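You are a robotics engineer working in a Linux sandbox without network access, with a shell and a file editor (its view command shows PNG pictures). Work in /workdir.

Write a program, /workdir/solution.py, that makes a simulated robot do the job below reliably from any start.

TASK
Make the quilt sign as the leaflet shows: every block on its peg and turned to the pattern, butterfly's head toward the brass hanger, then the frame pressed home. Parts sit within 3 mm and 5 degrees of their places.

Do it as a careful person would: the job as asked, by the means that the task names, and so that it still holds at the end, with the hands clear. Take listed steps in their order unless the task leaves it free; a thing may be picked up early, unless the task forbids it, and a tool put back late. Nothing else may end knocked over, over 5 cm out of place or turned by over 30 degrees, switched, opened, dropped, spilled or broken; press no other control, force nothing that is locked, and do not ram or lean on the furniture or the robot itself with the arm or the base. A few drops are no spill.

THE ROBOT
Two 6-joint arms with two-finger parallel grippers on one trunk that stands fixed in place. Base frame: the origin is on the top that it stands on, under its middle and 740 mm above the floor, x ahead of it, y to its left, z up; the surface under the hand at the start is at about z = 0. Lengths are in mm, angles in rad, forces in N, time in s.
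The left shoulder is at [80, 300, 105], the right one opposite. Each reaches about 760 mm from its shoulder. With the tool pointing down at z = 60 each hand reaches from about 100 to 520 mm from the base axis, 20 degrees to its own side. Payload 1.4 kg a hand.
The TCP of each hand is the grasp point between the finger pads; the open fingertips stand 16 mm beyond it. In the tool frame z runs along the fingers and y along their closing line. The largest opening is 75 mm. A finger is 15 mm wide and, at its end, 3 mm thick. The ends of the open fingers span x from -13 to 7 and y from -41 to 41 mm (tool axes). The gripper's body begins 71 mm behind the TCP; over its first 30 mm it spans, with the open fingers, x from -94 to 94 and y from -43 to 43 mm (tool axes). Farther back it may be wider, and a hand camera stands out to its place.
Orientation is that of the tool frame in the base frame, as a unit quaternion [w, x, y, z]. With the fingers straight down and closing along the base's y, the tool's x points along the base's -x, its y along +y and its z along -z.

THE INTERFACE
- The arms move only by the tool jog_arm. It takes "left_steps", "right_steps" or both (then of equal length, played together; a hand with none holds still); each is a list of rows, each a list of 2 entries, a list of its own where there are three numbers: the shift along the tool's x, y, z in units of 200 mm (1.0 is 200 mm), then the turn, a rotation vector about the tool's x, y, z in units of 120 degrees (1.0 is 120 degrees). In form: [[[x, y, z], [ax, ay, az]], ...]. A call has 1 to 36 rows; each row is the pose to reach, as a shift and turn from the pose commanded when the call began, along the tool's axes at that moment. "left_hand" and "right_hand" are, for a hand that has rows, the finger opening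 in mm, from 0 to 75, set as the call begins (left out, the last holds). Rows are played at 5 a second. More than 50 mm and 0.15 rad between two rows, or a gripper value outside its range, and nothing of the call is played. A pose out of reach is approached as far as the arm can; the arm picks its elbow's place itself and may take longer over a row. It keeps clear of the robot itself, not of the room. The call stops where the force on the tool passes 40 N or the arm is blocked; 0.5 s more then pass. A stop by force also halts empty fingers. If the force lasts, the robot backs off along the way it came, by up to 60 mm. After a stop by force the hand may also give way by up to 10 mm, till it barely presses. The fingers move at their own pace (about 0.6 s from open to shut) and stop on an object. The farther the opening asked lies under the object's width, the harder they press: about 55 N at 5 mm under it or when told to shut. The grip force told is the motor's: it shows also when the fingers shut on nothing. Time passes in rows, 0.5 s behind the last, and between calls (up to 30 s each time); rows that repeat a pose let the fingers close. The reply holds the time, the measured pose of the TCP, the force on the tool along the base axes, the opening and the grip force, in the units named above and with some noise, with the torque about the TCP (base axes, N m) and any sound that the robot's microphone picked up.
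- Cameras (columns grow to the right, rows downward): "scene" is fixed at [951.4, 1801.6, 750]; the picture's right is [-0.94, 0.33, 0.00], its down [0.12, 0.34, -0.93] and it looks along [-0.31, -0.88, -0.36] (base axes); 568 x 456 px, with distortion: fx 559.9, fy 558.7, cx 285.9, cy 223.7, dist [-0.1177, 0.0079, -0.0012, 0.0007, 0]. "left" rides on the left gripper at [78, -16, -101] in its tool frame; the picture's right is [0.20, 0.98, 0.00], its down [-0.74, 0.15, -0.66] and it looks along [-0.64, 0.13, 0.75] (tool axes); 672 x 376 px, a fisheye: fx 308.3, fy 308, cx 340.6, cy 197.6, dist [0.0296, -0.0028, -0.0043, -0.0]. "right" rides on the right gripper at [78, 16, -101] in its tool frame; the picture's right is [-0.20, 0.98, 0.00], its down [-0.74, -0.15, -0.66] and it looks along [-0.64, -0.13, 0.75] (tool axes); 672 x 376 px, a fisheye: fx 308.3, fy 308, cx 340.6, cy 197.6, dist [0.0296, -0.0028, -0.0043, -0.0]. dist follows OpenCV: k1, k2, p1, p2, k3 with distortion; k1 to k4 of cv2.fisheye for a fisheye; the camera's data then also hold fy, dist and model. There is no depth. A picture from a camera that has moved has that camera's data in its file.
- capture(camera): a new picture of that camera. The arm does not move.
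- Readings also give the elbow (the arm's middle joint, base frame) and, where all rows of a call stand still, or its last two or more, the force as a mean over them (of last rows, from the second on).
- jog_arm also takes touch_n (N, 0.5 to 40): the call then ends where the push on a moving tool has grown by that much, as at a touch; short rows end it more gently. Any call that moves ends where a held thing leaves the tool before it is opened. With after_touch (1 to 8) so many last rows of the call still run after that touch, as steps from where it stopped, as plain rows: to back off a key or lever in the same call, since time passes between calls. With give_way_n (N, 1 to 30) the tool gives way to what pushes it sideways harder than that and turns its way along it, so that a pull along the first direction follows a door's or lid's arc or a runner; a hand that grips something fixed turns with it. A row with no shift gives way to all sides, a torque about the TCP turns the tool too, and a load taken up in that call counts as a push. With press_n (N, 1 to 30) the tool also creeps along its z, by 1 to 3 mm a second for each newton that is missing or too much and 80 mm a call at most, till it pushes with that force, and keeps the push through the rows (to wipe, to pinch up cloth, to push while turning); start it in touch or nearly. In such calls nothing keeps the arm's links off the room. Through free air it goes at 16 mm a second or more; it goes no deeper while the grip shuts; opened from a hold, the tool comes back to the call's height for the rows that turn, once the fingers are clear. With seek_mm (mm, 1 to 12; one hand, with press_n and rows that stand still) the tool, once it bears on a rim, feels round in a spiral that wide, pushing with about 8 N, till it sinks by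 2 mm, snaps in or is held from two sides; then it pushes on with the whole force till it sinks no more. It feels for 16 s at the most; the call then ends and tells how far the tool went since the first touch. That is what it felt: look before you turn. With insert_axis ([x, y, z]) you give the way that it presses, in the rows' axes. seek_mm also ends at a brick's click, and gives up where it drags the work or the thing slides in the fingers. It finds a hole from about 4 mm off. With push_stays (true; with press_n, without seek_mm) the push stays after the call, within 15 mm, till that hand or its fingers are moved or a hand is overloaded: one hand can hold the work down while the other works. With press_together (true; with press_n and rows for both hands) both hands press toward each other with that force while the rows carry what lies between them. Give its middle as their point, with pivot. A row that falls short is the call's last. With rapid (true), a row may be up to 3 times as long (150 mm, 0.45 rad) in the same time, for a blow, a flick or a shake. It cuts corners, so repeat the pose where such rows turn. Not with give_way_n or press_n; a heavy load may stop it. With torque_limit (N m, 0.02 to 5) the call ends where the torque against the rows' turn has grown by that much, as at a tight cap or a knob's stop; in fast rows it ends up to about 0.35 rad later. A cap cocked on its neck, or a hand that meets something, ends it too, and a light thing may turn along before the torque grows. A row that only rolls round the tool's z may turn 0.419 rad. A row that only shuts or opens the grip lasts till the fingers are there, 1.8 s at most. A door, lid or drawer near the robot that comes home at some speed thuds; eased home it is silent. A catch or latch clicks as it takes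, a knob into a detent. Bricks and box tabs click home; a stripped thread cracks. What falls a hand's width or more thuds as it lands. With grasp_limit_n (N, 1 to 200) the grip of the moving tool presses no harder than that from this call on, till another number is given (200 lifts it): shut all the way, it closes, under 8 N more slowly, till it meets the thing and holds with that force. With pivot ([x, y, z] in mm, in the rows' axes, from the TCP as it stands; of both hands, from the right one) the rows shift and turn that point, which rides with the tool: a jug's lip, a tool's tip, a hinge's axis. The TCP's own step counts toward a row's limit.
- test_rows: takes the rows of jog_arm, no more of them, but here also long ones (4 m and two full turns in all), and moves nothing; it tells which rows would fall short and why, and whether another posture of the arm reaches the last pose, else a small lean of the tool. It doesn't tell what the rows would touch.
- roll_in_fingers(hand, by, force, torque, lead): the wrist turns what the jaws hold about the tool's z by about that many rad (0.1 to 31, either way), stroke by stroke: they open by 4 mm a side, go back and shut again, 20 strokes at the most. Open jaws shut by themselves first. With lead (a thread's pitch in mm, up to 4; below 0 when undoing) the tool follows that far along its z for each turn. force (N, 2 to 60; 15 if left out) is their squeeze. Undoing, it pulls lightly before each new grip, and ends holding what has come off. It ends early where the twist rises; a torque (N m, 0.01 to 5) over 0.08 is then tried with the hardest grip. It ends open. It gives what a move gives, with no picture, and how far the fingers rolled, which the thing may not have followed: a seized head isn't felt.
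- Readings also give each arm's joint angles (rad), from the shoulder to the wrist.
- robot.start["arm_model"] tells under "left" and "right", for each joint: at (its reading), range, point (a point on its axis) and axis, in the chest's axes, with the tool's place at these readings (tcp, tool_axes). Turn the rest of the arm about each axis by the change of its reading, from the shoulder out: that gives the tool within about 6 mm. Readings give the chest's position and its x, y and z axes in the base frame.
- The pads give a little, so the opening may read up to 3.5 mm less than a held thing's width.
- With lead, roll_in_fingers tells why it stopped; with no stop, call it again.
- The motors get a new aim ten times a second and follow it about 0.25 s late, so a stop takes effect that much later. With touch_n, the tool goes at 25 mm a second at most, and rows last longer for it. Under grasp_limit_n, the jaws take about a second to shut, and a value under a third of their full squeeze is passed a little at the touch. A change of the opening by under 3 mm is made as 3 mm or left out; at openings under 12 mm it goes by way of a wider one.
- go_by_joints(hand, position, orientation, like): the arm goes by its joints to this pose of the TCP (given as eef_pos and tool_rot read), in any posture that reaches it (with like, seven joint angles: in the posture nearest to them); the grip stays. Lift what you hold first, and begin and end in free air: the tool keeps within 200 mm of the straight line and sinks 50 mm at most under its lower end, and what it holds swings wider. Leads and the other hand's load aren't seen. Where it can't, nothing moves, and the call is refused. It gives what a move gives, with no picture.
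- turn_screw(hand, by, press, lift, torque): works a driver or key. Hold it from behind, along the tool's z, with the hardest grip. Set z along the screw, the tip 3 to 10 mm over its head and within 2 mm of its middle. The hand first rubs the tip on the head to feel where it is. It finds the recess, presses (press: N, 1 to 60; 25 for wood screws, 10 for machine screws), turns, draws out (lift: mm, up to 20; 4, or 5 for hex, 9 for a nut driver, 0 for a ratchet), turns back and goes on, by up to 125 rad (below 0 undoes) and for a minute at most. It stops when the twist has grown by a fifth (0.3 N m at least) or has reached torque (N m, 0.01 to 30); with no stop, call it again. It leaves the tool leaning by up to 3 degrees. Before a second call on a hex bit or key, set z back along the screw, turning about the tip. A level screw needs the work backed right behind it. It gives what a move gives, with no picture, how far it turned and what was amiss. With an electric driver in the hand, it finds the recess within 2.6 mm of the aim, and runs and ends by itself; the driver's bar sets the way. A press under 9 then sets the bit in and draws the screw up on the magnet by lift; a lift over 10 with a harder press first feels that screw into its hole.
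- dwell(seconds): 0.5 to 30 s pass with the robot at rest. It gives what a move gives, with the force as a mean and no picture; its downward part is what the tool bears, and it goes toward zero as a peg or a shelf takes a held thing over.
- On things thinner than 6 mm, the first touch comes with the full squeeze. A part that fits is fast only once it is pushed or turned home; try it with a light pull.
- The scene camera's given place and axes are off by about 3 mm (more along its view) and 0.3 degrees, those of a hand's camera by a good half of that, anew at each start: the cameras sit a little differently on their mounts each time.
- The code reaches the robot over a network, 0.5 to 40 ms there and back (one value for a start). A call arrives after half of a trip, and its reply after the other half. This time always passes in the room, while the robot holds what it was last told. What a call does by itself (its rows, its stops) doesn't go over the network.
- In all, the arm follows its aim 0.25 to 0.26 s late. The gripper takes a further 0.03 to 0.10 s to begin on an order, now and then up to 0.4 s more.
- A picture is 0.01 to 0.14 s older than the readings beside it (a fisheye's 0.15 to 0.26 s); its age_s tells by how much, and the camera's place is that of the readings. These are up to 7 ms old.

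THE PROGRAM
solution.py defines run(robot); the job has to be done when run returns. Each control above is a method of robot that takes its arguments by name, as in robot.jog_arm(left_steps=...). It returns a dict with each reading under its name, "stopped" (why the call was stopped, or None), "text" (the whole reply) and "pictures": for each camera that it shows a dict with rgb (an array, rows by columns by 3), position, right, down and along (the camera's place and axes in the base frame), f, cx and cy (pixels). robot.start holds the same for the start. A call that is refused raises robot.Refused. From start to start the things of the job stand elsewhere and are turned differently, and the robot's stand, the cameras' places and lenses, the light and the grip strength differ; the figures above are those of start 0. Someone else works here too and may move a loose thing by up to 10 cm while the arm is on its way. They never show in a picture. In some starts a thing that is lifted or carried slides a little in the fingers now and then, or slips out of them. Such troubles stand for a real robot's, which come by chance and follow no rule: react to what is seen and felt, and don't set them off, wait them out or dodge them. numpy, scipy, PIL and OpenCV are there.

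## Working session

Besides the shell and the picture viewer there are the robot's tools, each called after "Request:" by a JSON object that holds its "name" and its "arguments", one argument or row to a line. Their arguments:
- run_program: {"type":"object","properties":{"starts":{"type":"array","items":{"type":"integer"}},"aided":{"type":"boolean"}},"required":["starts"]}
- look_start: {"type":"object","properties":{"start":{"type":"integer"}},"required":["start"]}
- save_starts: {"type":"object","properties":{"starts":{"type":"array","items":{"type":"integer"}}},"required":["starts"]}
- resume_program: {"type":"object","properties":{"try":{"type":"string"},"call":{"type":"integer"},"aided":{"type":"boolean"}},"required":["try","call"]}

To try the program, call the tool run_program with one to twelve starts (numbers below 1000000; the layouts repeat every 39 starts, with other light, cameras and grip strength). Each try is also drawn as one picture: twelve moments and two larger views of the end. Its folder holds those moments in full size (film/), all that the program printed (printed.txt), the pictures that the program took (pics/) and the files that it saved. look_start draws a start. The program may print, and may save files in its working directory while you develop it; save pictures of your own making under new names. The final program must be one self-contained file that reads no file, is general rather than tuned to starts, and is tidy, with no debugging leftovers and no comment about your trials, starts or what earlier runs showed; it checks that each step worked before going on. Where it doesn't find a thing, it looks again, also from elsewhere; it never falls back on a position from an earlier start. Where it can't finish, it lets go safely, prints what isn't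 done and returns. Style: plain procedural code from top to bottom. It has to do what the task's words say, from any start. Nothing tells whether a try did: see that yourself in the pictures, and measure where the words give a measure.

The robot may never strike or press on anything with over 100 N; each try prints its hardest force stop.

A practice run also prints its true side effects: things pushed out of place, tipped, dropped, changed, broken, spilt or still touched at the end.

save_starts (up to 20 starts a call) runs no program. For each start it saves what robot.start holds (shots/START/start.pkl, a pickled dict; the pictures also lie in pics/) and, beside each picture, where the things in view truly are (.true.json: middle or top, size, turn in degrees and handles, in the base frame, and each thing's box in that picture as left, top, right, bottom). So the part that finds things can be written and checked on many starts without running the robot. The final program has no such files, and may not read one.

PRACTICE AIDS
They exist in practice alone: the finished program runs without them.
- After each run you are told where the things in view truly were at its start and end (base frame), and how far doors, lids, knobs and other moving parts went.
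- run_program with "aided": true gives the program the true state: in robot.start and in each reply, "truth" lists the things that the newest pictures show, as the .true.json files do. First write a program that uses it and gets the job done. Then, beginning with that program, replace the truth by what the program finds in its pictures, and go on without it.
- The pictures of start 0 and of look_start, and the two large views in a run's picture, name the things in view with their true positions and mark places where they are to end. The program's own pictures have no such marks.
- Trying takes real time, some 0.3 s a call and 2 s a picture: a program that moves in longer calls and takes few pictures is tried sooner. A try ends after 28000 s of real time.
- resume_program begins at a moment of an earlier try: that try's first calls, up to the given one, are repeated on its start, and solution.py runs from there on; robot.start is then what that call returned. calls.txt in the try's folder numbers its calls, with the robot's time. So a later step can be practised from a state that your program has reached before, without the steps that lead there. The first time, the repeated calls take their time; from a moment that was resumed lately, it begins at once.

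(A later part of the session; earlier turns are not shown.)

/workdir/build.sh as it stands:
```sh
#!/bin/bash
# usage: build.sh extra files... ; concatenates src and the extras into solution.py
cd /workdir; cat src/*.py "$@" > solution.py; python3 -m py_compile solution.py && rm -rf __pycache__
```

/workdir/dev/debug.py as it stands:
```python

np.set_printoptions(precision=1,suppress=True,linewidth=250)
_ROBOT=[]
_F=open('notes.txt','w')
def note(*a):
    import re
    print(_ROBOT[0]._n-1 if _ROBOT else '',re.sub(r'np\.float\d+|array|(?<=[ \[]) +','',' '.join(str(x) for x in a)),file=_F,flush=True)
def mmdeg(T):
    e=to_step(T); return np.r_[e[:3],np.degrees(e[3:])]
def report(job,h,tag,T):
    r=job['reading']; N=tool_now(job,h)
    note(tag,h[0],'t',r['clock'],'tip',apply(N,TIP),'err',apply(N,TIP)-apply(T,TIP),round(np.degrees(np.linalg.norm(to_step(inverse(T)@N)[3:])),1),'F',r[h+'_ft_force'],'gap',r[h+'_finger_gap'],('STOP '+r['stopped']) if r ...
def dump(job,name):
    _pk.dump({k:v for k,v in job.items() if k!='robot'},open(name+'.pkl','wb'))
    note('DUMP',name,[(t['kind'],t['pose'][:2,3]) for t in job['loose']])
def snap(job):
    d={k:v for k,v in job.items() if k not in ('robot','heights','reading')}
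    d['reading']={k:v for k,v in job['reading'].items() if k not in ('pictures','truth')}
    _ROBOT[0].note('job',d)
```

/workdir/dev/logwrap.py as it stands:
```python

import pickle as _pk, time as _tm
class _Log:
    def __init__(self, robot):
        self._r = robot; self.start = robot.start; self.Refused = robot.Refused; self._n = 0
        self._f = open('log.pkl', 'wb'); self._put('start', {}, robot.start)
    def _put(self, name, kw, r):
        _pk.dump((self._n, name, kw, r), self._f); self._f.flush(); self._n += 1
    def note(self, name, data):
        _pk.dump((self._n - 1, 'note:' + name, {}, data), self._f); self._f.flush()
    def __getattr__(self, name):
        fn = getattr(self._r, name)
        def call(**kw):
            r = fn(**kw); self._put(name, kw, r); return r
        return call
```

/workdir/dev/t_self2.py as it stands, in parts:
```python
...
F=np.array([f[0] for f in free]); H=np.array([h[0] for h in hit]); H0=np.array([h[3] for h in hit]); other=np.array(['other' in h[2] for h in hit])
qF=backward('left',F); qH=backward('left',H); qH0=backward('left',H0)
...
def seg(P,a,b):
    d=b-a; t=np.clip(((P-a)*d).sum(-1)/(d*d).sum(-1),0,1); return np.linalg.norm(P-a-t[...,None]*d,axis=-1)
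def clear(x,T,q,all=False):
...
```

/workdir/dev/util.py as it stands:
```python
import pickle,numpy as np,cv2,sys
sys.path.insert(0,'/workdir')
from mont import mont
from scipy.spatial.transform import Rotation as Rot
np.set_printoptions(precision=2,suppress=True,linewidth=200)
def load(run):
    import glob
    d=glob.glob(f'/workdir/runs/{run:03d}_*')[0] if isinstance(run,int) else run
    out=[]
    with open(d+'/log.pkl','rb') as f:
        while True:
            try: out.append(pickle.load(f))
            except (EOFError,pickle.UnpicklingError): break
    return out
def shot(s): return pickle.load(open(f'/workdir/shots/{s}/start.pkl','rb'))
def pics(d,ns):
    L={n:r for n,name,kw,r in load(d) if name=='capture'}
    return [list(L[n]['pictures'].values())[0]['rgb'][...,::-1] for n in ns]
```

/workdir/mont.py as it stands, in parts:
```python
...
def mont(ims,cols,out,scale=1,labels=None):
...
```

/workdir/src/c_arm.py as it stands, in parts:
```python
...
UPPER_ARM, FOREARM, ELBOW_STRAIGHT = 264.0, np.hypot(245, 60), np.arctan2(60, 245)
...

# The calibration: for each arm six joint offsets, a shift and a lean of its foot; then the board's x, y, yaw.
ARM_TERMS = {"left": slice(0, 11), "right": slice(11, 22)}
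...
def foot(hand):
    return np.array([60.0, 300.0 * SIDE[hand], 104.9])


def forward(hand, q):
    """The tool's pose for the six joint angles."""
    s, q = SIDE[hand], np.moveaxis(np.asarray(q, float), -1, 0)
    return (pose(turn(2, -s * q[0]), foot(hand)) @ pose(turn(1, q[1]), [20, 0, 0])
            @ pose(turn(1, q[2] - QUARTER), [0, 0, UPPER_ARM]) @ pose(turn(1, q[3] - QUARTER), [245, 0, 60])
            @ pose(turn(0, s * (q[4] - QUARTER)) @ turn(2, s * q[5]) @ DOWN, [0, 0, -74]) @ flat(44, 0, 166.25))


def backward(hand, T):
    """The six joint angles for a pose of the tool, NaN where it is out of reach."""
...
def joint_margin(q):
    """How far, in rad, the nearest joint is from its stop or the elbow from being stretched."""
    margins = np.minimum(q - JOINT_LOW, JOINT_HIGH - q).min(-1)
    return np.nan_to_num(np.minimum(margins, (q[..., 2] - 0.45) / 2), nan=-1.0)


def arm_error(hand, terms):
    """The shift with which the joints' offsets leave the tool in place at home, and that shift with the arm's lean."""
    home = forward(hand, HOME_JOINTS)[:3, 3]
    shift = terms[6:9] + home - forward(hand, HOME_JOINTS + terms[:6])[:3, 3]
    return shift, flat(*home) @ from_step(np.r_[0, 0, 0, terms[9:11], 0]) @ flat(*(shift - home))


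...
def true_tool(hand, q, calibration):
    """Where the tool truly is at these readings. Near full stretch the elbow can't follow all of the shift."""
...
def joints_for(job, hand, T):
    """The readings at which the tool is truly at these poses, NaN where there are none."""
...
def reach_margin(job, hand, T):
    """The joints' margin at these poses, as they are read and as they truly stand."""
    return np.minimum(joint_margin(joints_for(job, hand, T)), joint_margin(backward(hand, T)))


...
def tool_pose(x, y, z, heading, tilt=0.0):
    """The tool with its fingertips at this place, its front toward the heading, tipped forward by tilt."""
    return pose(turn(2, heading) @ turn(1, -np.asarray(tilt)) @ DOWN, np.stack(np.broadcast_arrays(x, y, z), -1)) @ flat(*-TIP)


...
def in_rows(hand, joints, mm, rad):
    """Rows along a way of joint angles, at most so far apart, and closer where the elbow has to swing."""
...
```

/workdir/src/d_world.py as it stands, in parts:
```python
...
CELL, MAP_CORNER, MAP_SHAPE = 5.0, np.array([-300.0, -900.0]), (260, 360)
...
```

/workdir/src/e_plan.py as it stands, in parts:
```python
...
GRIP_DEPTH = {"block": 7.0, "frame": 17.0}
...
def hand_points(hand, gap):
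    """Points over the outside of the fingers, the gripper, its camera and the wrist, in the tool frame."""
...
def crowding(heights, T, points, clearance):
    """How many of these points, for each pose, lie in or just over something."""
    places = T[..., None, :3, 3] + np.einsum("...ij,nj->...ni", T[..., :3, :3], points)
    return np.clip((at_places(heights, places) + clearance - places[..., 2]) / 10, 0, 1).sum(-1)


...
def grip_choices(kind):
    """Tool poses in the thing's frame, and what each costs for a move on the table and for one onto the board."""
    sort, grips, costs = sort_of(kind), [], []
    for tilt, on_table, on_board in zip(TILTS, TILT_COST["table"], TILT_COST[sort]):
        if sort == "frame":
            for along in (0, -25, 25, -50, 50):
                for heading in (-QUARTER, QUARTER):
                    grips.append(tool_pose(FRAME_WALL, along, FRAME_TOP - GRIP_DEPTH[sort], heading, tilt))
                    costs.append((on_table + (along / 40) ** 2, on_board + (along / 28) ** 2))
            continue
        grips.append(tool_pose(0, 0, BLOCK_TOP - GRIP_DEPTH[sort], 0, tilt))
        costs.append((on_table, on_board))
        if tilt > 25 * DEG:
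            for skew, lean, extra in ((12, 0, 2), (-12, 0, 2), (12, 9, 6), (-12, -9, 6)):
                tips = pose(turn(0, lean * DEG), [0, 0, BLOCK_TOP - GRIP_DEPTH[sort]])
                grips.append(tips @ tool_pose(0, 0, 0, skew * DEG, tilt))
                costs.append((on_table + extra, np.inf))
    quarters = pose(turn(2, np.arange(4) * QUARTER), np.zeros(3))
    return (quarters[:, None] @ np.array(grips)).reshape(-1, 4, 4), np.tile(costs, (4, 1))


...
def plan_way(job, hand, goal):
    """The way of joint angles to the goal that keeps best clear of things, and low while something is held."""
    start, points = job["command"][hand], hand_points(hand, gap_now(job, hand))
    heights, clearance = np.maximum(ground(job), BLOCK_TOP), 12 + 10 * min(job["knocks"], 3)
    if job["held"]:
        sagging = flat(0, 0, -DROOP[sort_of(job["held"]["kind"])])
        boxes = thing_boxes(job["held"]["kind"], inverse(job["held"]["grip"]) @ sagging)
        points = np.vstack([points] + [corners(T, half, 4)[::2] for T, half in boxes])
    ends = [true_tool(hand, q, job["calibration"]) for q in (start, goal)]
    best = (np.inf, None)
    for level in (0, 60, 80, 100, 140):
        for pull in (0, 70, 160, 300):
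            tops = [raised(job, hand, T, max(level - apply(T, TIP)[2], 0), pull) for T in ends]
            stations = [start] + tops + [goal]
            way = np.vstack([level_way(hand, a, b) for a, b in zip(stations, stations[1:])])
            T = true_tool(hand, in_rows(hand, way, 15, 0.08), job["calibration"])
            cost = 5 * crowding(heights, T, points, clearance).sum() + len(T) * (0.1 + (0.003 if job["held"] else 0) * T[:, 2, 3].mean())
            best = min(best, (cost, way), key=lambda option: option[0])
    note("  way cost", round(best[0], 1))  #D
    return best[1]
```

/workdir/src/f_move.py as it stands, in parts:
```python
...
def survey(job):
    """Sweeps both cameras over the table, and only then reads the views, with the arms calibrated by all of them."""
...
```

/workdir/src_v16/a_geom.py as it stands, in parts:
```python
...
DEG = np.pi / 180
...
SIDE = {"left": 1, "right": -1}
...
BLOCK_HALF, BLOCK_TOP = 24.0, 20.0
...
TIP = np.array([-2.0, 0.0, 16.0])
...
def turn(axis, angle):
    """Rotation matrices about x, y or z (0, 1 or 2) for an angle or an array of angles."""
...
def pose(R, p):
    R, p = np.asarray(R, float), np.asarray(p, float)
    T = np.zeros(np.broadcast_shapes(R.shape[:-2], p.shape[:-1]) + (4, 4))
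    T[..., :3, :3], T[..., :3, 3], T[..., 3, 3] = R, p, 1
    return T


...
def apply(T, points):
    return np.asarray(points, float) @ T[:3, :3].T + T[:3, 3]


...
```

```bash
cd /workdir/dev && cat > t_self3.py <<'E'
from t_self2 import *
import collections
near=clear(np.load('self_x.npy'),F,qF)<25; Fs,qs=F[near],qF[near]; print(len(Fs))
HP=hand_points('left',75); print(len(HP))
# params: camera sphere (4), upper arm r, post r, post top, pole a(2) b(2) r, polefoot r,h,x, other r, plate(3)
x0=np.array([82,-20,-120,40, 40,45,100, 0,86,-170,493,35, 45,40,0, 70, 40,110,5.])
def clear2(x,T,q,all=False):
    pts=np.vstack([HP[:-5],x[:3]]); rad=np.r_[np.zeros(len(pts)-1),x[3]]
    P=T[:,None,:3,3]+np.einsum('nij,kj->nki',T[:,:3,:3],pts)
    sh=pose(turn(2,-q[:,0]),foot('left'))@pose(turn(1,q[:,1]),[20,0,0]); a=sh[:,None,:3,3]; b=a+264*sh[:,None,:3,2]
    d=[seg(P,a,b)-x[4],seg(P,np.array([60,300,0.]),np.array([60,300,x[6]]))-x[5], seg(P,np.array([x[7],0,x[8]]),np.array([x[9],0,x[10]]))-x[11],
       seg(P,np.array([x[14],0,-10]),np.array([x[14],0,x[13]]))-x[12], seg(P,np.array([60,-300,0.]),np.array([60,-300,300.]))-x[15],
       seg(P,np.array([60,300-x[17],x[18]]),np.array([60,300+x[17],x[18]]))-x[16]]
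    d=np.stack(d,-1)-rad[:,None]
    return d.reshape(len(T),-1) if all else d.min((1,2))
def res(x): return np.r_[np.maximum(clear2(x,H,qH),0)*1.5,np.minimum(clear2(x,H0,qH0),0),0.5*np.minimum(clear2(x,Fs[::2],qs[::2]),0),0.05*(x-x0)]
x=least_squares(res,x0,loss='soft_l1',f_scale=3,max_nfev=40).x; print(x.round())
cH=clear2(x,H,qH); cF=clear2(x,F,qF)
print('hit pct',np.percentile(cH,[1,5,25,50,75,90,95,99]),'free',np.percentile(cF,[0.1,0.5,1,2,5]))
A=clear2(x,H,qH,True).argmin(1)
for c in range(6): print(c,(A%6==c).sum(),np.percentile(cH[A%6==c],[5,50,95]) if (A%6==c).any() else '',collections.Counter((A//6)[A%6==c].tolist()).most_common(6))
for i in np.argsort(-cH)[:20]: print(round(cH[i]),A[i]//6,A[i]%6,apply(H[i],TIP).round(),'head',round(np.degrees(np.arctan2(-H[i][1,0],-H[i][0,0]))),'tilt',round(np.degrees(np.arcsin(-H[i][2,0]))),qH[i],other[i])
print(HP)
E
time python3 t_self3.py
```

```text
4572
38
[  86.  -19. -122.   27.   32.   33.   14.   23.   72. -161.  497.   17.   15.   61.   40.   75.   37.   96.   10.]
hit pct [-24.83 -18.44  -6.93  -0.89   5.67  12.81  14.69  21.61] free [-27.56 -21.62 -17.93 -13.39  -6.61]
0 471 [-18.92  -0.17  14.59] [(33, 99), (26, 87), (25, 53), (28, 52), (32, 28), (27, 25)]
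1 0  []
2 127 [-18.68  -1.06  13.54] [(33, 32), (20, 19), (23, 15), (31, 15), (7, 15), (9, 7)]
3 55 [-5.68 -1.75  4.62] [(3, 10), (2, 9), (6, 9), (5, 9), (1, 6), (9, 3)]
4 25 [-23.2   -2.98  20.86] [(20, 6), (31, 5), (21, 5), (29, 4), (30, 2), (33, 1)]
5 80 [-12.96  -1.69  19.39] [(1, 18), (28, 15), (11, 13), (2, 8), (0, 6), (33, 4)]
32 30 2 [-16. 135.  70.] head -137 tilt 0 [ 2.07 -0.18  2.15  1.18  1.57 -0.31] False
28 30 4 [ 213. -142.   13.] head -172 tilt -30 [ 1.51  0.85  1.19  1.15  2.09 -1.48] True
27 20 2 [  6. 129. 100.] head -95 tilt 0 [ 1.83 -0.2   2.04  1.3   1.57  0.18] False
25 30 0 [196. 352.  25.] head 130 tilt -20 [-1.07 -0.37  2.57  1.07  1.25  1.17] False
23 16 5 [163. 203.  13.] head 49 tilt 30 [ 1.12 -0.33  2.51  1.18  2.05  2.02] False
22 2 5 [143. 143.   8.] head -138 tilt -30 [ 1.62  0.19  2.26  1.08  1.93 -0.71] False
22 2 5 [150. 196.  25.] head -147 tilt 0 [ 1.16 -0.51  2.54  1.11  1.57 -1.41] False
22 20 2 [101. 106.  35.] head -94 tilt -10 [ 1.44  0.09  2.07  1.15  1.61 -0.2 ] False
21 29 4 [ 213. -234.  140.] head -61 tilt 40 [1.33 0.65 0.97 0.85 1.75 0.21] True
21 32 0 [200. 330.  35.] head 122 tilt -30 [-1.08 -0.25  2.55  1.13  1.12  0.98] False
21 29 0 [142. 182.  25.] head -162 tilt 0 [ 1.26 -0.51  2.54  1.11  1.57 -1.56] False
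20 2 5 [126. 171.  35.] head -168 tilt 0 [ 1.39 -0.51  2.49  1.15  1.57 -1.54] False
19 2 5 [140. 175.  25.] head -161 tilt 0 [ 1.29 -0.47  2.52  1.1   1.57 -1.51] False
19 31 4 [  55. -133.   13.] head -11 tilt -20 [1.36 0.87 1.07 1.34 1.25 1.16] False
18 21 4 [ 104. -202.    8.] head -110 tilt 40 [ 1.4   0.53  1.69  0.3   1.25 -0.41] False
18 32 0 [152. 195.   8.] head 31 tilt 20 [ 1.02 -0.5   2.59  1.05  1.92  1.55] False
18 8 0 [123. 188.  50.] head -157 tilt 10 [ 1.14 -0.58  2.45  1.28  1.4  -1.61] False
18 8 0 [ 67. 184.  70.] head -173 tilt 30 [ 1.06 -0.52  2.38  1.49  1.09 -2.01] False
18 1 5 [ 84. 150.  50.] head -116 tilt -30 [ 1.69  0.21  2.06  1.37  1.73 -0.29] False
17 18 0 [ 59. 179.  70.] head 11 tilt -10 [ 0.99 -0.55  2.42  1.34  1.41  1.18] False
[[  -7.   -40.5   15. ]
 [   5.   -40.5   15. ]
 [ -24.   -42.5   -4. ]
 [   7.   -42.5   -4. ]
 [ -50.   -49.5  -33. ]
 [ -20.   -49.5  -33. ]
 [   7.   -49.5  -33. ]
 [ -62.   -61.5  -55. ]
 [ -25.   -61.5  -55. ]
 [   8.   -61.5  -55. ]
 [  -7.    40.5   15. ]
 [   5.    40.5   15. ]
 [ -24.    42.5   -4. ]
 [   7.    42.5   -4. ]
 [ -50.    49.5  -33. ]
 [ -20.    49.5  -33. ]
 [   7.    49.5  -33. ]
 [ -62.    61.5  -55. ]
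 [ -25.    61.5  -55. ]
 [   8.    61.5  -55. ]
 [ -94.   -43.   -71. ]
 [ -94.     0.   -71. ]
 [ -94.    43.   -71. ]
 [  50.   -43.   -71. ]
 [  50.     0.   -71. ]
 [  50.    43.   -71. ]
 [  94.   -43.   -71. ]
 [  94.     0.   -71. ]
 [  94.    43.   -71. ]
 [ -55.   -70.   -80. ]
 [ -55.    70.   -80. ]
 [   5.   -70.   -80. ]
 [   5.    70.   -80. ]
 [ 105.   -46.  -105. ]
 [ 105.    14.  -105. ]
 [ -90.     0.  -170. ]
 [ -44.   -45.  -170. ]
 [ -44.    45.  -170. ]]
real	0m39.899s
user	0m42.364s
sys	0m0.284s
```

```bash
cd /workdir/dev && cat > t_self3.py <<'E'
from t_self2 import *
import collections
near=clear(np.load('self_x.npy'),F,qF)<20; Fs,qs=F[near],qF[near]; print(len(Fs))
x0=np.array([81,-19,-121,30,  -16,42,-60,40,  -70,35,-80,40, 0,38,2,20, -60,-150,45,   33, 0,86,-170,493,12, 38,26, 60, 85,20,25, 40.])
def balls(x): return np.array([x[:4],x[4:8],x[4:8]*[1,-1,1,1],x[8:12],x[8:12]*[1,-1,1,1],x[12:16],x[12:16]*[1,-1,1,1],[x[16],0,x[17],x[18]]])
def clear2(x,T,q,all=False):
    S=balls(x); c=x[19:]
    P=T[:,None,:3,3]+np.einsum('nij,kj->nki',T[:,:3,:3],S[:,:3])
    sh=pose(turn(2,-q[:,0]),foot('left'))@pose(turn(1,q[:,1]),[20,0,0]); a=sh[:,None,:3,3]; b=a+264*sh[:,None,:3,2]
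    d=[seg(P,a,b)-c[0],seg(P,np.array([60,300,0.]),np.array([60,300,100]))-c[12], seg(P,np.array([c[1],0,c[2]]),np.array([c[3],0,c[4]]))-c[5],
       seg(P,np.array([0,0,-10]),np.array([0,0,c[7]]))-c[6], seg(P,np.array([60,-300,0.]),np.array([60,-300,300.]))-c[8],
       seg(P,np.array([60,300-c[9],c[10]]),np.array([60,300+c[9],c[10]]))-c[11]]
    d=np.stack(d,-1)-S[:,3:]
    return d.reshape(len(T),-1) if all else d.min((1,2))
def res(x): return np.r_[np.maximum(clear2(x,H,qH),0)*2,np.minimum(clear2(x,H0,qH0),0),0.5*np.minimum(clear2(x,Fs[::2],qs[::2]),0),0.08*(x-x0)]
x=least_squares(res,x0,loss='soft_l1',f_scale=3,max_nfev=60).x; print(balls(x).round(),x[19:].round())
cH=clear2(x,H,qH); cF=clear2(x,F,qF)
print('hit pct',np.percentile(cH,[1,5,25,50,75,90,95,99]),'free',np.percentile(cF,[0.1,0.5,1,2,5]))
A=clear2(x,H,qH,True).argmin(1)
for c in range(6): print(c,(A%6==c).sum(),np.percentile(cH[A%6==c],[5,50,95]) if (A%6==c).any() else '',collections.Counter((A//6)[A%6==c].tolist()).most_common(6))
for i in np.argsort(-cH)[:16]: print(round(cH[i]),A[i]//6,A[i]%6,apply(H[i],TIP).round(),'head',round(np.degrees(np.arctan2(-H[i][1,0],-H[i][0,0]))),'tilt',round(np.degrees(np.arcsin(-H[i][2,0]))),qH[i],other[i])
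E
time python3 t_self3.py
```

```text
3664
[[  79.  -19. -122.   32.]
 [ -11.   47.  -59.   35.]
 [ -11.  -47.  -59.   35.]
 [ -68.   41.  -77.   45.]
 [ -68.  -41.  -77.   45.]
 [  -2.   36.   -2.   25.]
 [  -2.  -36.   -2.   25.]
 [ -82.    0. -185.   32.]] [  33.    7.   90. -164.  495.    8.   39.   31.   62.   75.   37.   29.   31.]
hit pct [-14.32  -8.6   -4.74  -2.44  -0.05   1.92   3.48   9.93] free [-10.53  -5.84  -3.94  -1.74   1.34]
0 456 [-8.19 -2.52  2.73] [(0, 236), (1, 105), (2, 53), (5, 23), (6, 20), (4, 11)]
1 0  []
2 105 [-8.57 -2.47  4.27] [(4, 42), (0, 32), (2, 22), (3, 5), (6, 2), (7, 2)]
3 81 [-6.13 -2.2   1.07] [(6, 59), (2, 14), (4, 5), (5, 2), (0, 1)]
4 25 [-31.52  -5.06  17.86] [(4, 15), (2, 5), (3, 4), (0, 1)]
5 91 [-9.39 -2.45  4.39] [(6, 43), (5, 22), (0, 12), (2, 7), (1, 5), (3, 2)]
19 2 4 [  55. -133.   13.] head -11 tilt -20 [1.36 0.87 1.07 1.34 1.25 1.16] False
19 4 4 [ 213. -234.  140.] head -61 tilt 40 [1.33 0.65 0.97 0.85 1.75 0.21] True
14 4 2 [  6. 129. 100.] head -95 tilt 0 [ 1.83 -0.2   2.04  1.3   1.57  0.18] False
14 4 4 [ 104. -202.    8.] head -110 tilt 40 [ 1.4   0.53  1.69  0.3   1.25 -0.41] False
13 4 0 [140. 175.  25.] head -161 tilt 0 [ 1.29 -0.47  2.52  1.1   1.57 -1.51] False
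12 2 5 [109. 142.   8.] head -174 tilt 10 [ 1.33 -0.36  2.51  1.02  1.4  -1.72] False
11 3 4 [ 213. -142.   13.] head -172 tilt -30 [ 1.51  0.85  1.19  1.15  2.09 -1.48] True
11 0 4 [  86. -161.   50.] head 19 tilt 0 [1.42 0.75 1.02 1.37 1.57 1.75] False
9 2 4 [  90. -152.   25.] head 8 tilt 10 [1.48 0.75 1.1  1.3  1.75 1.63] False
9 6 5 [126. 171.  35.] head -168 tilt 0 [ 1.39 -0.51  2.49  1.15  1.57 -1.54] False
9 0 0 [105. 175.  50.] head -46 tilt 30 [ 1.5  -0.94  2.61  1.06  1.9   0.63] False
9 3 2 [-16. 135.  70.] head -137 tilt 0 [ 2.07 -0.18  2.15  1.18  1.57 -0.31] False
8 4 2 [101. 106.  35.] head -94 tilt -10 [ 1.44  0.09  2.07  1.15  1.61 -0.2 ] False
8 2 4 [ 137. -152.   13.] head 9 tilt 40 [1.59 0.88 1.01 1.39 2.26 1.79] False
7 4 2 [65. 77.  8.] head -125 tilt 10 [ 1.58 -0.12  2.33  0.78  1.47 -0.6 ] False
6 4 4 [ 133. -192.   35.] head -78 tilt 40 [1.44 0.42 1.74 0.28 1.61 0.05] False
real	0m12.009s
user	0m14.073s
sys	0m0.060s
```

```bash
cd /workdir && cp -r src src_v18 && python3 - <<'E'
import re
p='src/c_arm.py'; s=open(p).read()
s=s.replace('''# The calibration: for each''','''# The room that the robot keeps between its parts: balls round the left hand (tool frame), and rods
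# (two ends and a radius) round its upper arm's foot plate, the middle pole, the pole's foot and the other arm.
HAND_BALLS = np.array([[79, -19, -122, 32], [-11, 47, -59, 35], [-11, -47, -59, 35], [-68, 41, -77, 45],
                       [-68, -41, -77, 45], [-2, 36, -2, 25], [-2, -36, -2, 25], [-82, 0, -185, 32]])
BODY_RODS = (([60, 225, 37], [60, 375, 37], 29), ([7, 0, 90], [-164, 0, 495], 10), ([0, 0, -10], [0, 0, 31], 39),
             ([60, -300, 0], [60, -300, 300], 72))
UPPER_ARM_RADIUS = 33

# The calibration: for each''')
s=s.replace('''def arm_error(hand, terms):''','''def body_room(hand, q):
    """How far, in mm, the hand is from meeting the robot's own body at these joint angles."""
    mirror = np.array([1, SIDE[hand], 1])
    T = forward(hand, q)
    balls = T[..., None, :3, 3] + (HAND_BALLS[:, :3] * mirror) @ np.swapaxes(T[..., :3, :3], -1, -2)
    upper = pose(turn(2, -SIDE[hand] * q[..., 0]), foot(hand)) @ pose(turn(1, q[..., 1]), [20, 0, 0])
    rods = [(a * mirror, b * mirror, radius) for a, b, radius in BODY_RODS]
    rods.append((upper[..., None, :3, 3], upper[..., None, :3, 3] + UPPER_ARM * upper[..., None, :3, 2], UPPER_ARM_RADIUS))
    room = np.inf
    for a, b, radius in rods:
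        share = np.clip(((balls - a) * (b - a)).sum(-1) / ((b - a) ** 2).sum(-1), 0, 1)
        room = np.minimum(room, np.linalg.norm(balls - a - share[..., None] * (b - a), axis=-1) - radius)
    return np.nan_to_num((room - HAND_BALLS[:, 3]).min(-1))


def arm_error(hand, terms):''')
s=s.replace('''    """The joints' margin at these poses, as they are read and as they truly stand."""
    return np.minimum(joint_margin(joints_for(job, hand, T)), joint_margin(backward(hand, T)))''','''    """The joints' margin at these poses, as they are read and as they truly stand, or less near the robot's body."""
    q = joints_for(job, hand, T)
    return np.min([joint_margin(q), joint_margin(backward(hand, T)), (body_room(hand, q) - 6) / 250], 0)''')
open(p,'w').write(s)
p='src/e_plan.py'; s=open(p).read()
s=s.replace('''        costs.append((on_table, on_board))
        if tilt > 25 * DEG:''','''        costs.append((on_table, on_board))
        if 0 < tilt < 35 * DEG:
            grips.append(tool_pose(0, 0, BLOCK_TOP - GRIP_DEPTH[sort], 0, -tilt))
            costs.append((1.5 * on_table, np.inf))
        if tilt > 25 * DEG:''')
s=s.replace('''            T = true_tool(hand, in_rows(hand, way, 15, 0.08), job["calibration"])
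            cost = 5 * crowding(heights, T, points, clearance).sum() + len(T) * (0.1 + (0.003 if job["held"] else 0) * T[:, 2, 3].mean())
''','''            q = in_rows(hand, way, 15, 0.08)
            T = true_tool(hand, q, job["calibration"])
            cost = 5 * crowding(heights, T, points, clearance).sum() + 3 * np.clip(8 - body_room(hand, q), 0, None).sum()
            cost += len(T) * (0.1 + (0.003 if job["held"] else 0) * T[:, 2, 3].mean())
''')
open(p,'w').write(s)
E
cat dev/t_plan.py | head -50
```

```text
from lay import *
import lib,time
lib.note=lambda *a:None
def mkjob(s):
    job=dict(calibration=np.zeros(25),board_found=True,placed={},loose=[],held=None,frame_on=False,failed=[]); H=np.zeros(MAP_SHAPE,np.float32); ok=False
    for t in layout(s):
        T=flat(t['centre'][0],t['centre'][1],0,t['yaw']*DEG); n=t['name']
        if 'block' in n or 'frame' in n: job['loose'].append(dict(kind='frame' if 'frame' in n else n.split()[0],pose=T,moves=0))
        elif 'board' in n: B=T@flat(0,-16,0); job['calibration'][22:]=[B[0,3],B[1,3],yaw_of(B)]; ok=True
        else: H=np.maximum(H,draw_boxes([box(T,np.array(t['size'][:2])/2,t['size'][2]+15)],0))
    if not ok: job['calibration'][22:]=[357,208,-135*DEG]
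    H=np.maximum(H,draw_boxes([box(flat(0,0,0),45,300),box(flat(60,300,0),45,300),box(flat(60,-300,0),45,300)],0))
    job['heights']=H; return job
if __name__=='__main__':
  for s in map(int,sys.argv[1:]):
    job=mkjob(s); o=[]; t0=time.time(); B=board_pose(job['calibration'])
    for slot in list(PATTERN)+['frame']:
        kind='frame' if slot=='frame' else PATTERN[slot][0]
        goals=np.array([B@flat(0,0,RIM_TOP,k*QUARTER) for k in range(4)] if slot=='frame' else [B@slot_pose(slot)])
        for it in range(4):
            th=[t for t in job['loose'] if t['kind']==kind]
            if not th: o.append('none'); break
            p=plan_move(job,th,goals)
            if p is None: o.append('FAIL'); break
            tilt=np.degrees(np.arccos(-p['grip'][2,2]))
            o.append(f"{'F:' if slot=='frame' else ''}{p['hand'][0]}{tilt:.0f}{'' if p['direct'] else '>'}({p['cost']:.0f})"+(f"a{abs(apply(p['grip'],TIP)[:2]).min():.0f}" if slot=='frame' else ''))
            if p['direct']: forget(job,p['thing']); break
            p['thing']['pose']=p['goal']; p['thing']['moves']+=1
        if slot!='frame': job['placed'][slot]=slot_pose(slot)
    print(s,' '.join(o),f'{time.time()-t0:.0f}s',flush=True)
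```

```bash
cd /workdir/dev && python3 - <<'E'
from lib import *
ims=[]
for s in (19,29,16,33):
    j=pickle.load(open(f'/workdir/runs/018_start{s}/survey.pkl','rb'))
    h=np.maximum(j['heights'],0); im=cv2.applyColorMap(np.clip(h*0.85,0,255).astype(np.uint8),cv2.COLORMAP_JET)
    for t in j['loose']:
        p=((t['pose'][:2,3]-MAP_CORNER)/CELL)[::-1]; cv2.circle(im,tuple(p.round().astype(int).tolist()),3,(255,255,255),-1)
    for f in ((60,300),(60,-300),(0,0)):
        p=((np.array(f)-MAP_CORNER)/CELL)[::-1]; cv2.circle(im,tuple(p.round().astype(int).tolist()),20,(0,0,0),1)
    ims.append(im[20:220,40:320][::-1,::-1].copy())
mont(ims,2,'/workdir/v/a.png',2.5)
E
```

```text
(no output)
```

View /workdir/v/a.png

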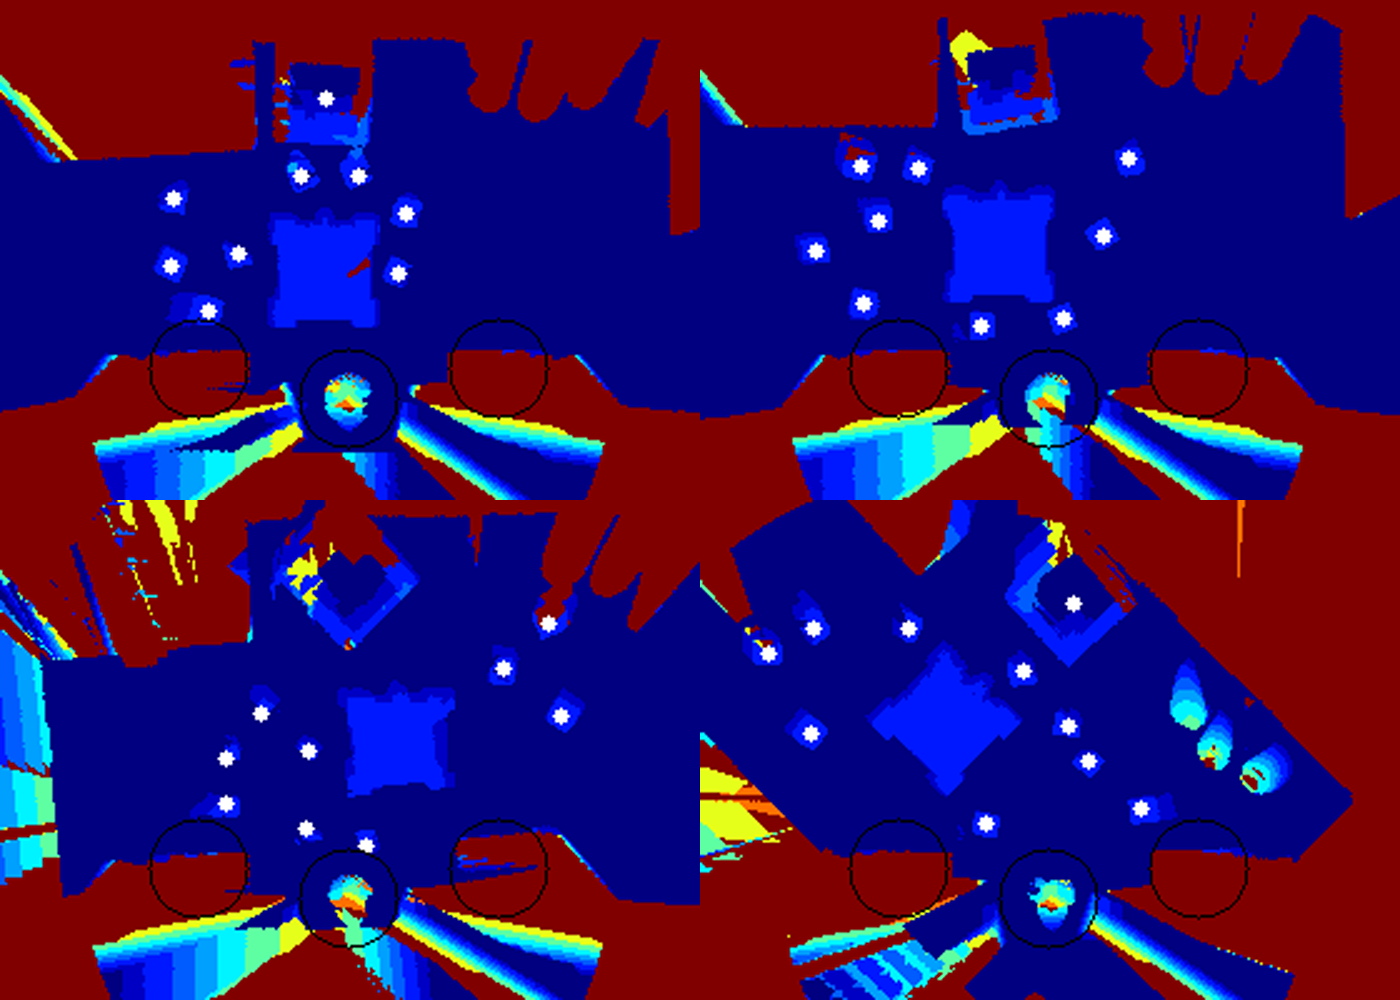

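```bash
cd /workdir/dev && sed -i 's/box(flat(60,300,0),45,300),box(flat(60,-300,0),45,300)/box(flat(60,300,0),[38,100],300),box(flat(60,-300,0),[38,100],300)/; s/box(flat(0,0,0),45,300)/box(flat(0,0,0),40,150)/; s/tilt=np.degrees(np.arccos(-p\[.grip.\]\[2,2\]))/tilt=np.degrees(np.arccos(-p["grip"][2,2]))*np.sign(1e-6-p["grip"][2,0])/' t_plan.py && (timeout 560 python3 t_plan.py 34 19 32 9 16 8 29 23 15 27 28 5 1 2 3 4 6 7 0 10 > /tmp/p1.txt & timeout 560 python3 t_plan.py 11 12 13 14 17 18 20 21 22 24 25 26 30 31 33 35 36 37 38 > /tmp/p2.txt; wait); cat /tmp/p1.txt /tmp/p2.txt
```

```text
34 l0(1) l0(1) l0(2) l0(1) l30>(7) l0(1) r0(3) l0(2) r-30>(19) l0(1) l10(5) F:r0(2)a0 3s
19 l0(1) r0(2) r0(1) r0(2) l0>(6) l0(1) l-30>(10) l0(1) l0(4) l30>(12) l0(1) l0(1) F:r30(9)a50 8s
32 l0(1) r0(3) r0(1) r10(5) l30>(7) l0(1) l-30>(9) l0(1) l0(1) l-30>(9) l0(1) r0(1) F:r30(6)a25 6s
9 l0>(6) r0(1) r0(1) r0(1) r0(2) r0(4) l10>(7) r0(1) l0(0) l30>(7) l0(1) r38>(11) r0(1) F:r0(2)a0 7s
16 l30>(8) r0(1) r0(1) r0(1) l0(1) l10(4) r0(1) l0(1) r20>(6) r0(1) l-20>(7) r0(1) F:r30(6)a25 7s
8 l0>(6) r0(1) r0(1) r0(1) r0(1) l38>(11) r0(1) r0(1) l-30>(8) r0(1) r30>(7) r0(2) l0>(6) r0(1) F:r0(2)a0 8s
29 l0(1) l0(1) l0(2) l0(1) l0>(6) l0(1) l0(1) r0>(6) l0(1) r0(1) l0(1) F:l30(9)a25 6s
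23 l0(1) r0>(6) l0(1) l20>(7) l0(1) l10(5) l0(1) r20>(6) l0(1) l30>(10) l0(1) l0(14) l10(4) F:l30(5)a0 11s
15 l0>(7) r0(1) r0(1) r0(1) r0(1) r0(2) r0(3) l0(1) r-20>(14) r0(1) l20>(7) r0(1) F:r0(2)a0 6s
27 l0(1) l0(1) l0(2) l0(1) l0(3) r0(1) l30>(9) l0(1) l0(1) l20>(6) l0(1) F:l0(2)a0 3s
28 l0(1) l0(1) l0(1) l20>(6) l0(1) l20>(6) l0(1) r-20>(8) l0(1) r0>(6) l0(1) r-10>(14) l0(1) l0(2) F:l0(1)a0 11s
5 r0(1) r0(1) r0(1) r0(2) l10(5) l30>(8) r0(1) l0(2) l0(9) r0(3) F:r20(4)a0 7s
1 l0(1) l0(1) l0(1) l0(1) l0(1) r0(3) l10(4) l30>(9) l0(1) l30>(7) l0(1) F:r0(2)a0 4s
2 l0(1) l0(1) l0(1) l0(1) l0(2) l0(1) r0>(6) l0(1) l0(2) l38>(10) l0(1) F:l0(1)a0 3s
3 l0(1) l0(1) l0(1) l0(1) l0(1) l0(1) l0(1) l0(3) l30>(8) l0(1) F:l0(3)a25 1s
4 l10(4) r0(1) r0(1) r0(3) l10(5) l0>(6) r0(1) r30>(7) r0(1) r20>(7) r0(2) l0>(6) r0(1) F:r10(3)a25 13s
6 l20>(6) l0(1) l0(1) r0(1) l0(1) none r0(1) l0>(5) l0(1) r0>(6) r0(1) l0(4) F:r30(5)a0 9s
7 l0(3) l0(1) l10(5) l0(1) l0(1) l20>(6) l0(1) r0>(6) l0(1) l38>(10) l0(1) l20>(6) l0(1) F:l0(1)a0 7s
0 l0(0) l0(1) l0(1) l0(1) l0(2) r0(1) l30>(7) l0(1) r0>(6) l0(1) l0(1) F:r0(2)a0 2s
10 l0(1) l0(1) l0(1) l0(1) l0(1) l0(1) r0>(6) l0(1) none l0(2) F:l0(1)a0 3s
11 l10(4) r0(1) r0(1) r0(1) r0(1) r0(3) l0(2) l0(1) l0>(6) r0(1) F:r30(6)a0 6s
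12 l0(1) r0(1) r30>(7) r0(1) l0(1) l0(2) r0(1) l0(1) l0(1) l0(3) F:r10(3)a25 2s
13 l0(2) r0(1) r0(1) r0(1) r10(4) l30>(8) r0(1) l0(1) l0(7) r30>(8) r0(1) F:r0(4)a0 7s
14 r20>(7) r0(1) r0(1) r0(1) r0(1) r0(1) r0(1) l0(1) l0(3) l30>(9) r0(1) F:r38>(10)a25 F:r0(1)a0 8s
17 l0(1) l0(1) l0(1) l0(1) l0(1) l0(1) l10(4) l38>(12) l0(1) l20>(7) l0(1) F:l30(6)a0 5s
18 l0(1) l0(1) l0(1) l0(1) l0(1) l0(1) l0(1) l10(5) l41>(17) l0(1) F:r0(2)a0 2s
20 l0(1) r0(1) r0(1) r0(1) l0(1) l0(2) l0(1) l30>(9) l0(1) r0(6) F:r20(5)a25 5s
21 l0(1) l0(1) l0(1) l0(3) l0(1) r0(2) l0(1) l30>(7) l0(1) l0(1) F:l0(1)a0 1s
22 l10(4) r0(1) r0(1) r0(1) l10(5) r10(5) l0(1) l30>(9) r0(1) r0(1) F:r10(2)a0 6s
24 l0(1) l0(1) l0(4) l0(1) l0(1) l0(1) l10(6) l10(5) l0(2) F:r0(3)a25 5s
25 l0(1) l0(1) l0(1) l0(5) l0(1) l0(1) r0>(6) l0(1) l10(6) l30>(7) l0(1) F:r10(2)a0 7s
26 r0(1) r0(1) r0(1) r0(1) l10(4) r0(1) r0(1) r0(4) l0>(6) r0(1) F:r10(2)a0 4s
30 l0(1) r0(1) r0(1) l0(1) l0(1) r0(1) l0(1) l0(1) l0(3) F:r30(6)a0 2s
31 l0(1) l0(1) l0(1) l0(1) l30>(7) l0(1) r0(2) l30>(7) l0(1) r-10>(5) l0(1) l0(1) F:l0(1)a0 3s
33 l0(3) l0(1) l0(1) l0(1) l0(1) l10(4) l20>(6) l0(1) r-10>(7) l0(1) l20>(6) l0(1) F:r30(7)a25 7s
35 l0(1) l0(1) l0(1) l0(1) l0(2) r0(1) l0(3) l30>(7) l0(1) l0(1) F:r0(2)a0 1s
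36 l0(1) l0(1) r0(1) l0(1) l20>(6) l0(1) r30>(7) l0(1) l0(2) l38>(12) l0(1) l0(1) F:r0(2)a0 4s
37 r10(4) r0(1) r0(1) r0(1) l0>(6) r0(1) r0(1) l0(3) r10(4) l0>(6) r0(1) F:r20(4)a25 11s
38 l0(1) l0(1) l0(3) l0(1) l0(2) l0(1) r0>(6) l0(1) l0(1) l10(5) F:l0(2)a0 3s
```

```bash
cd /workdir && ./build.sh dev/logwrap.py dev/debug.py; df -h . | tail -1; du -sh runs
```

```text
/dev/vda        252G  4.4G   77G   6% /
2.7G	runs
```

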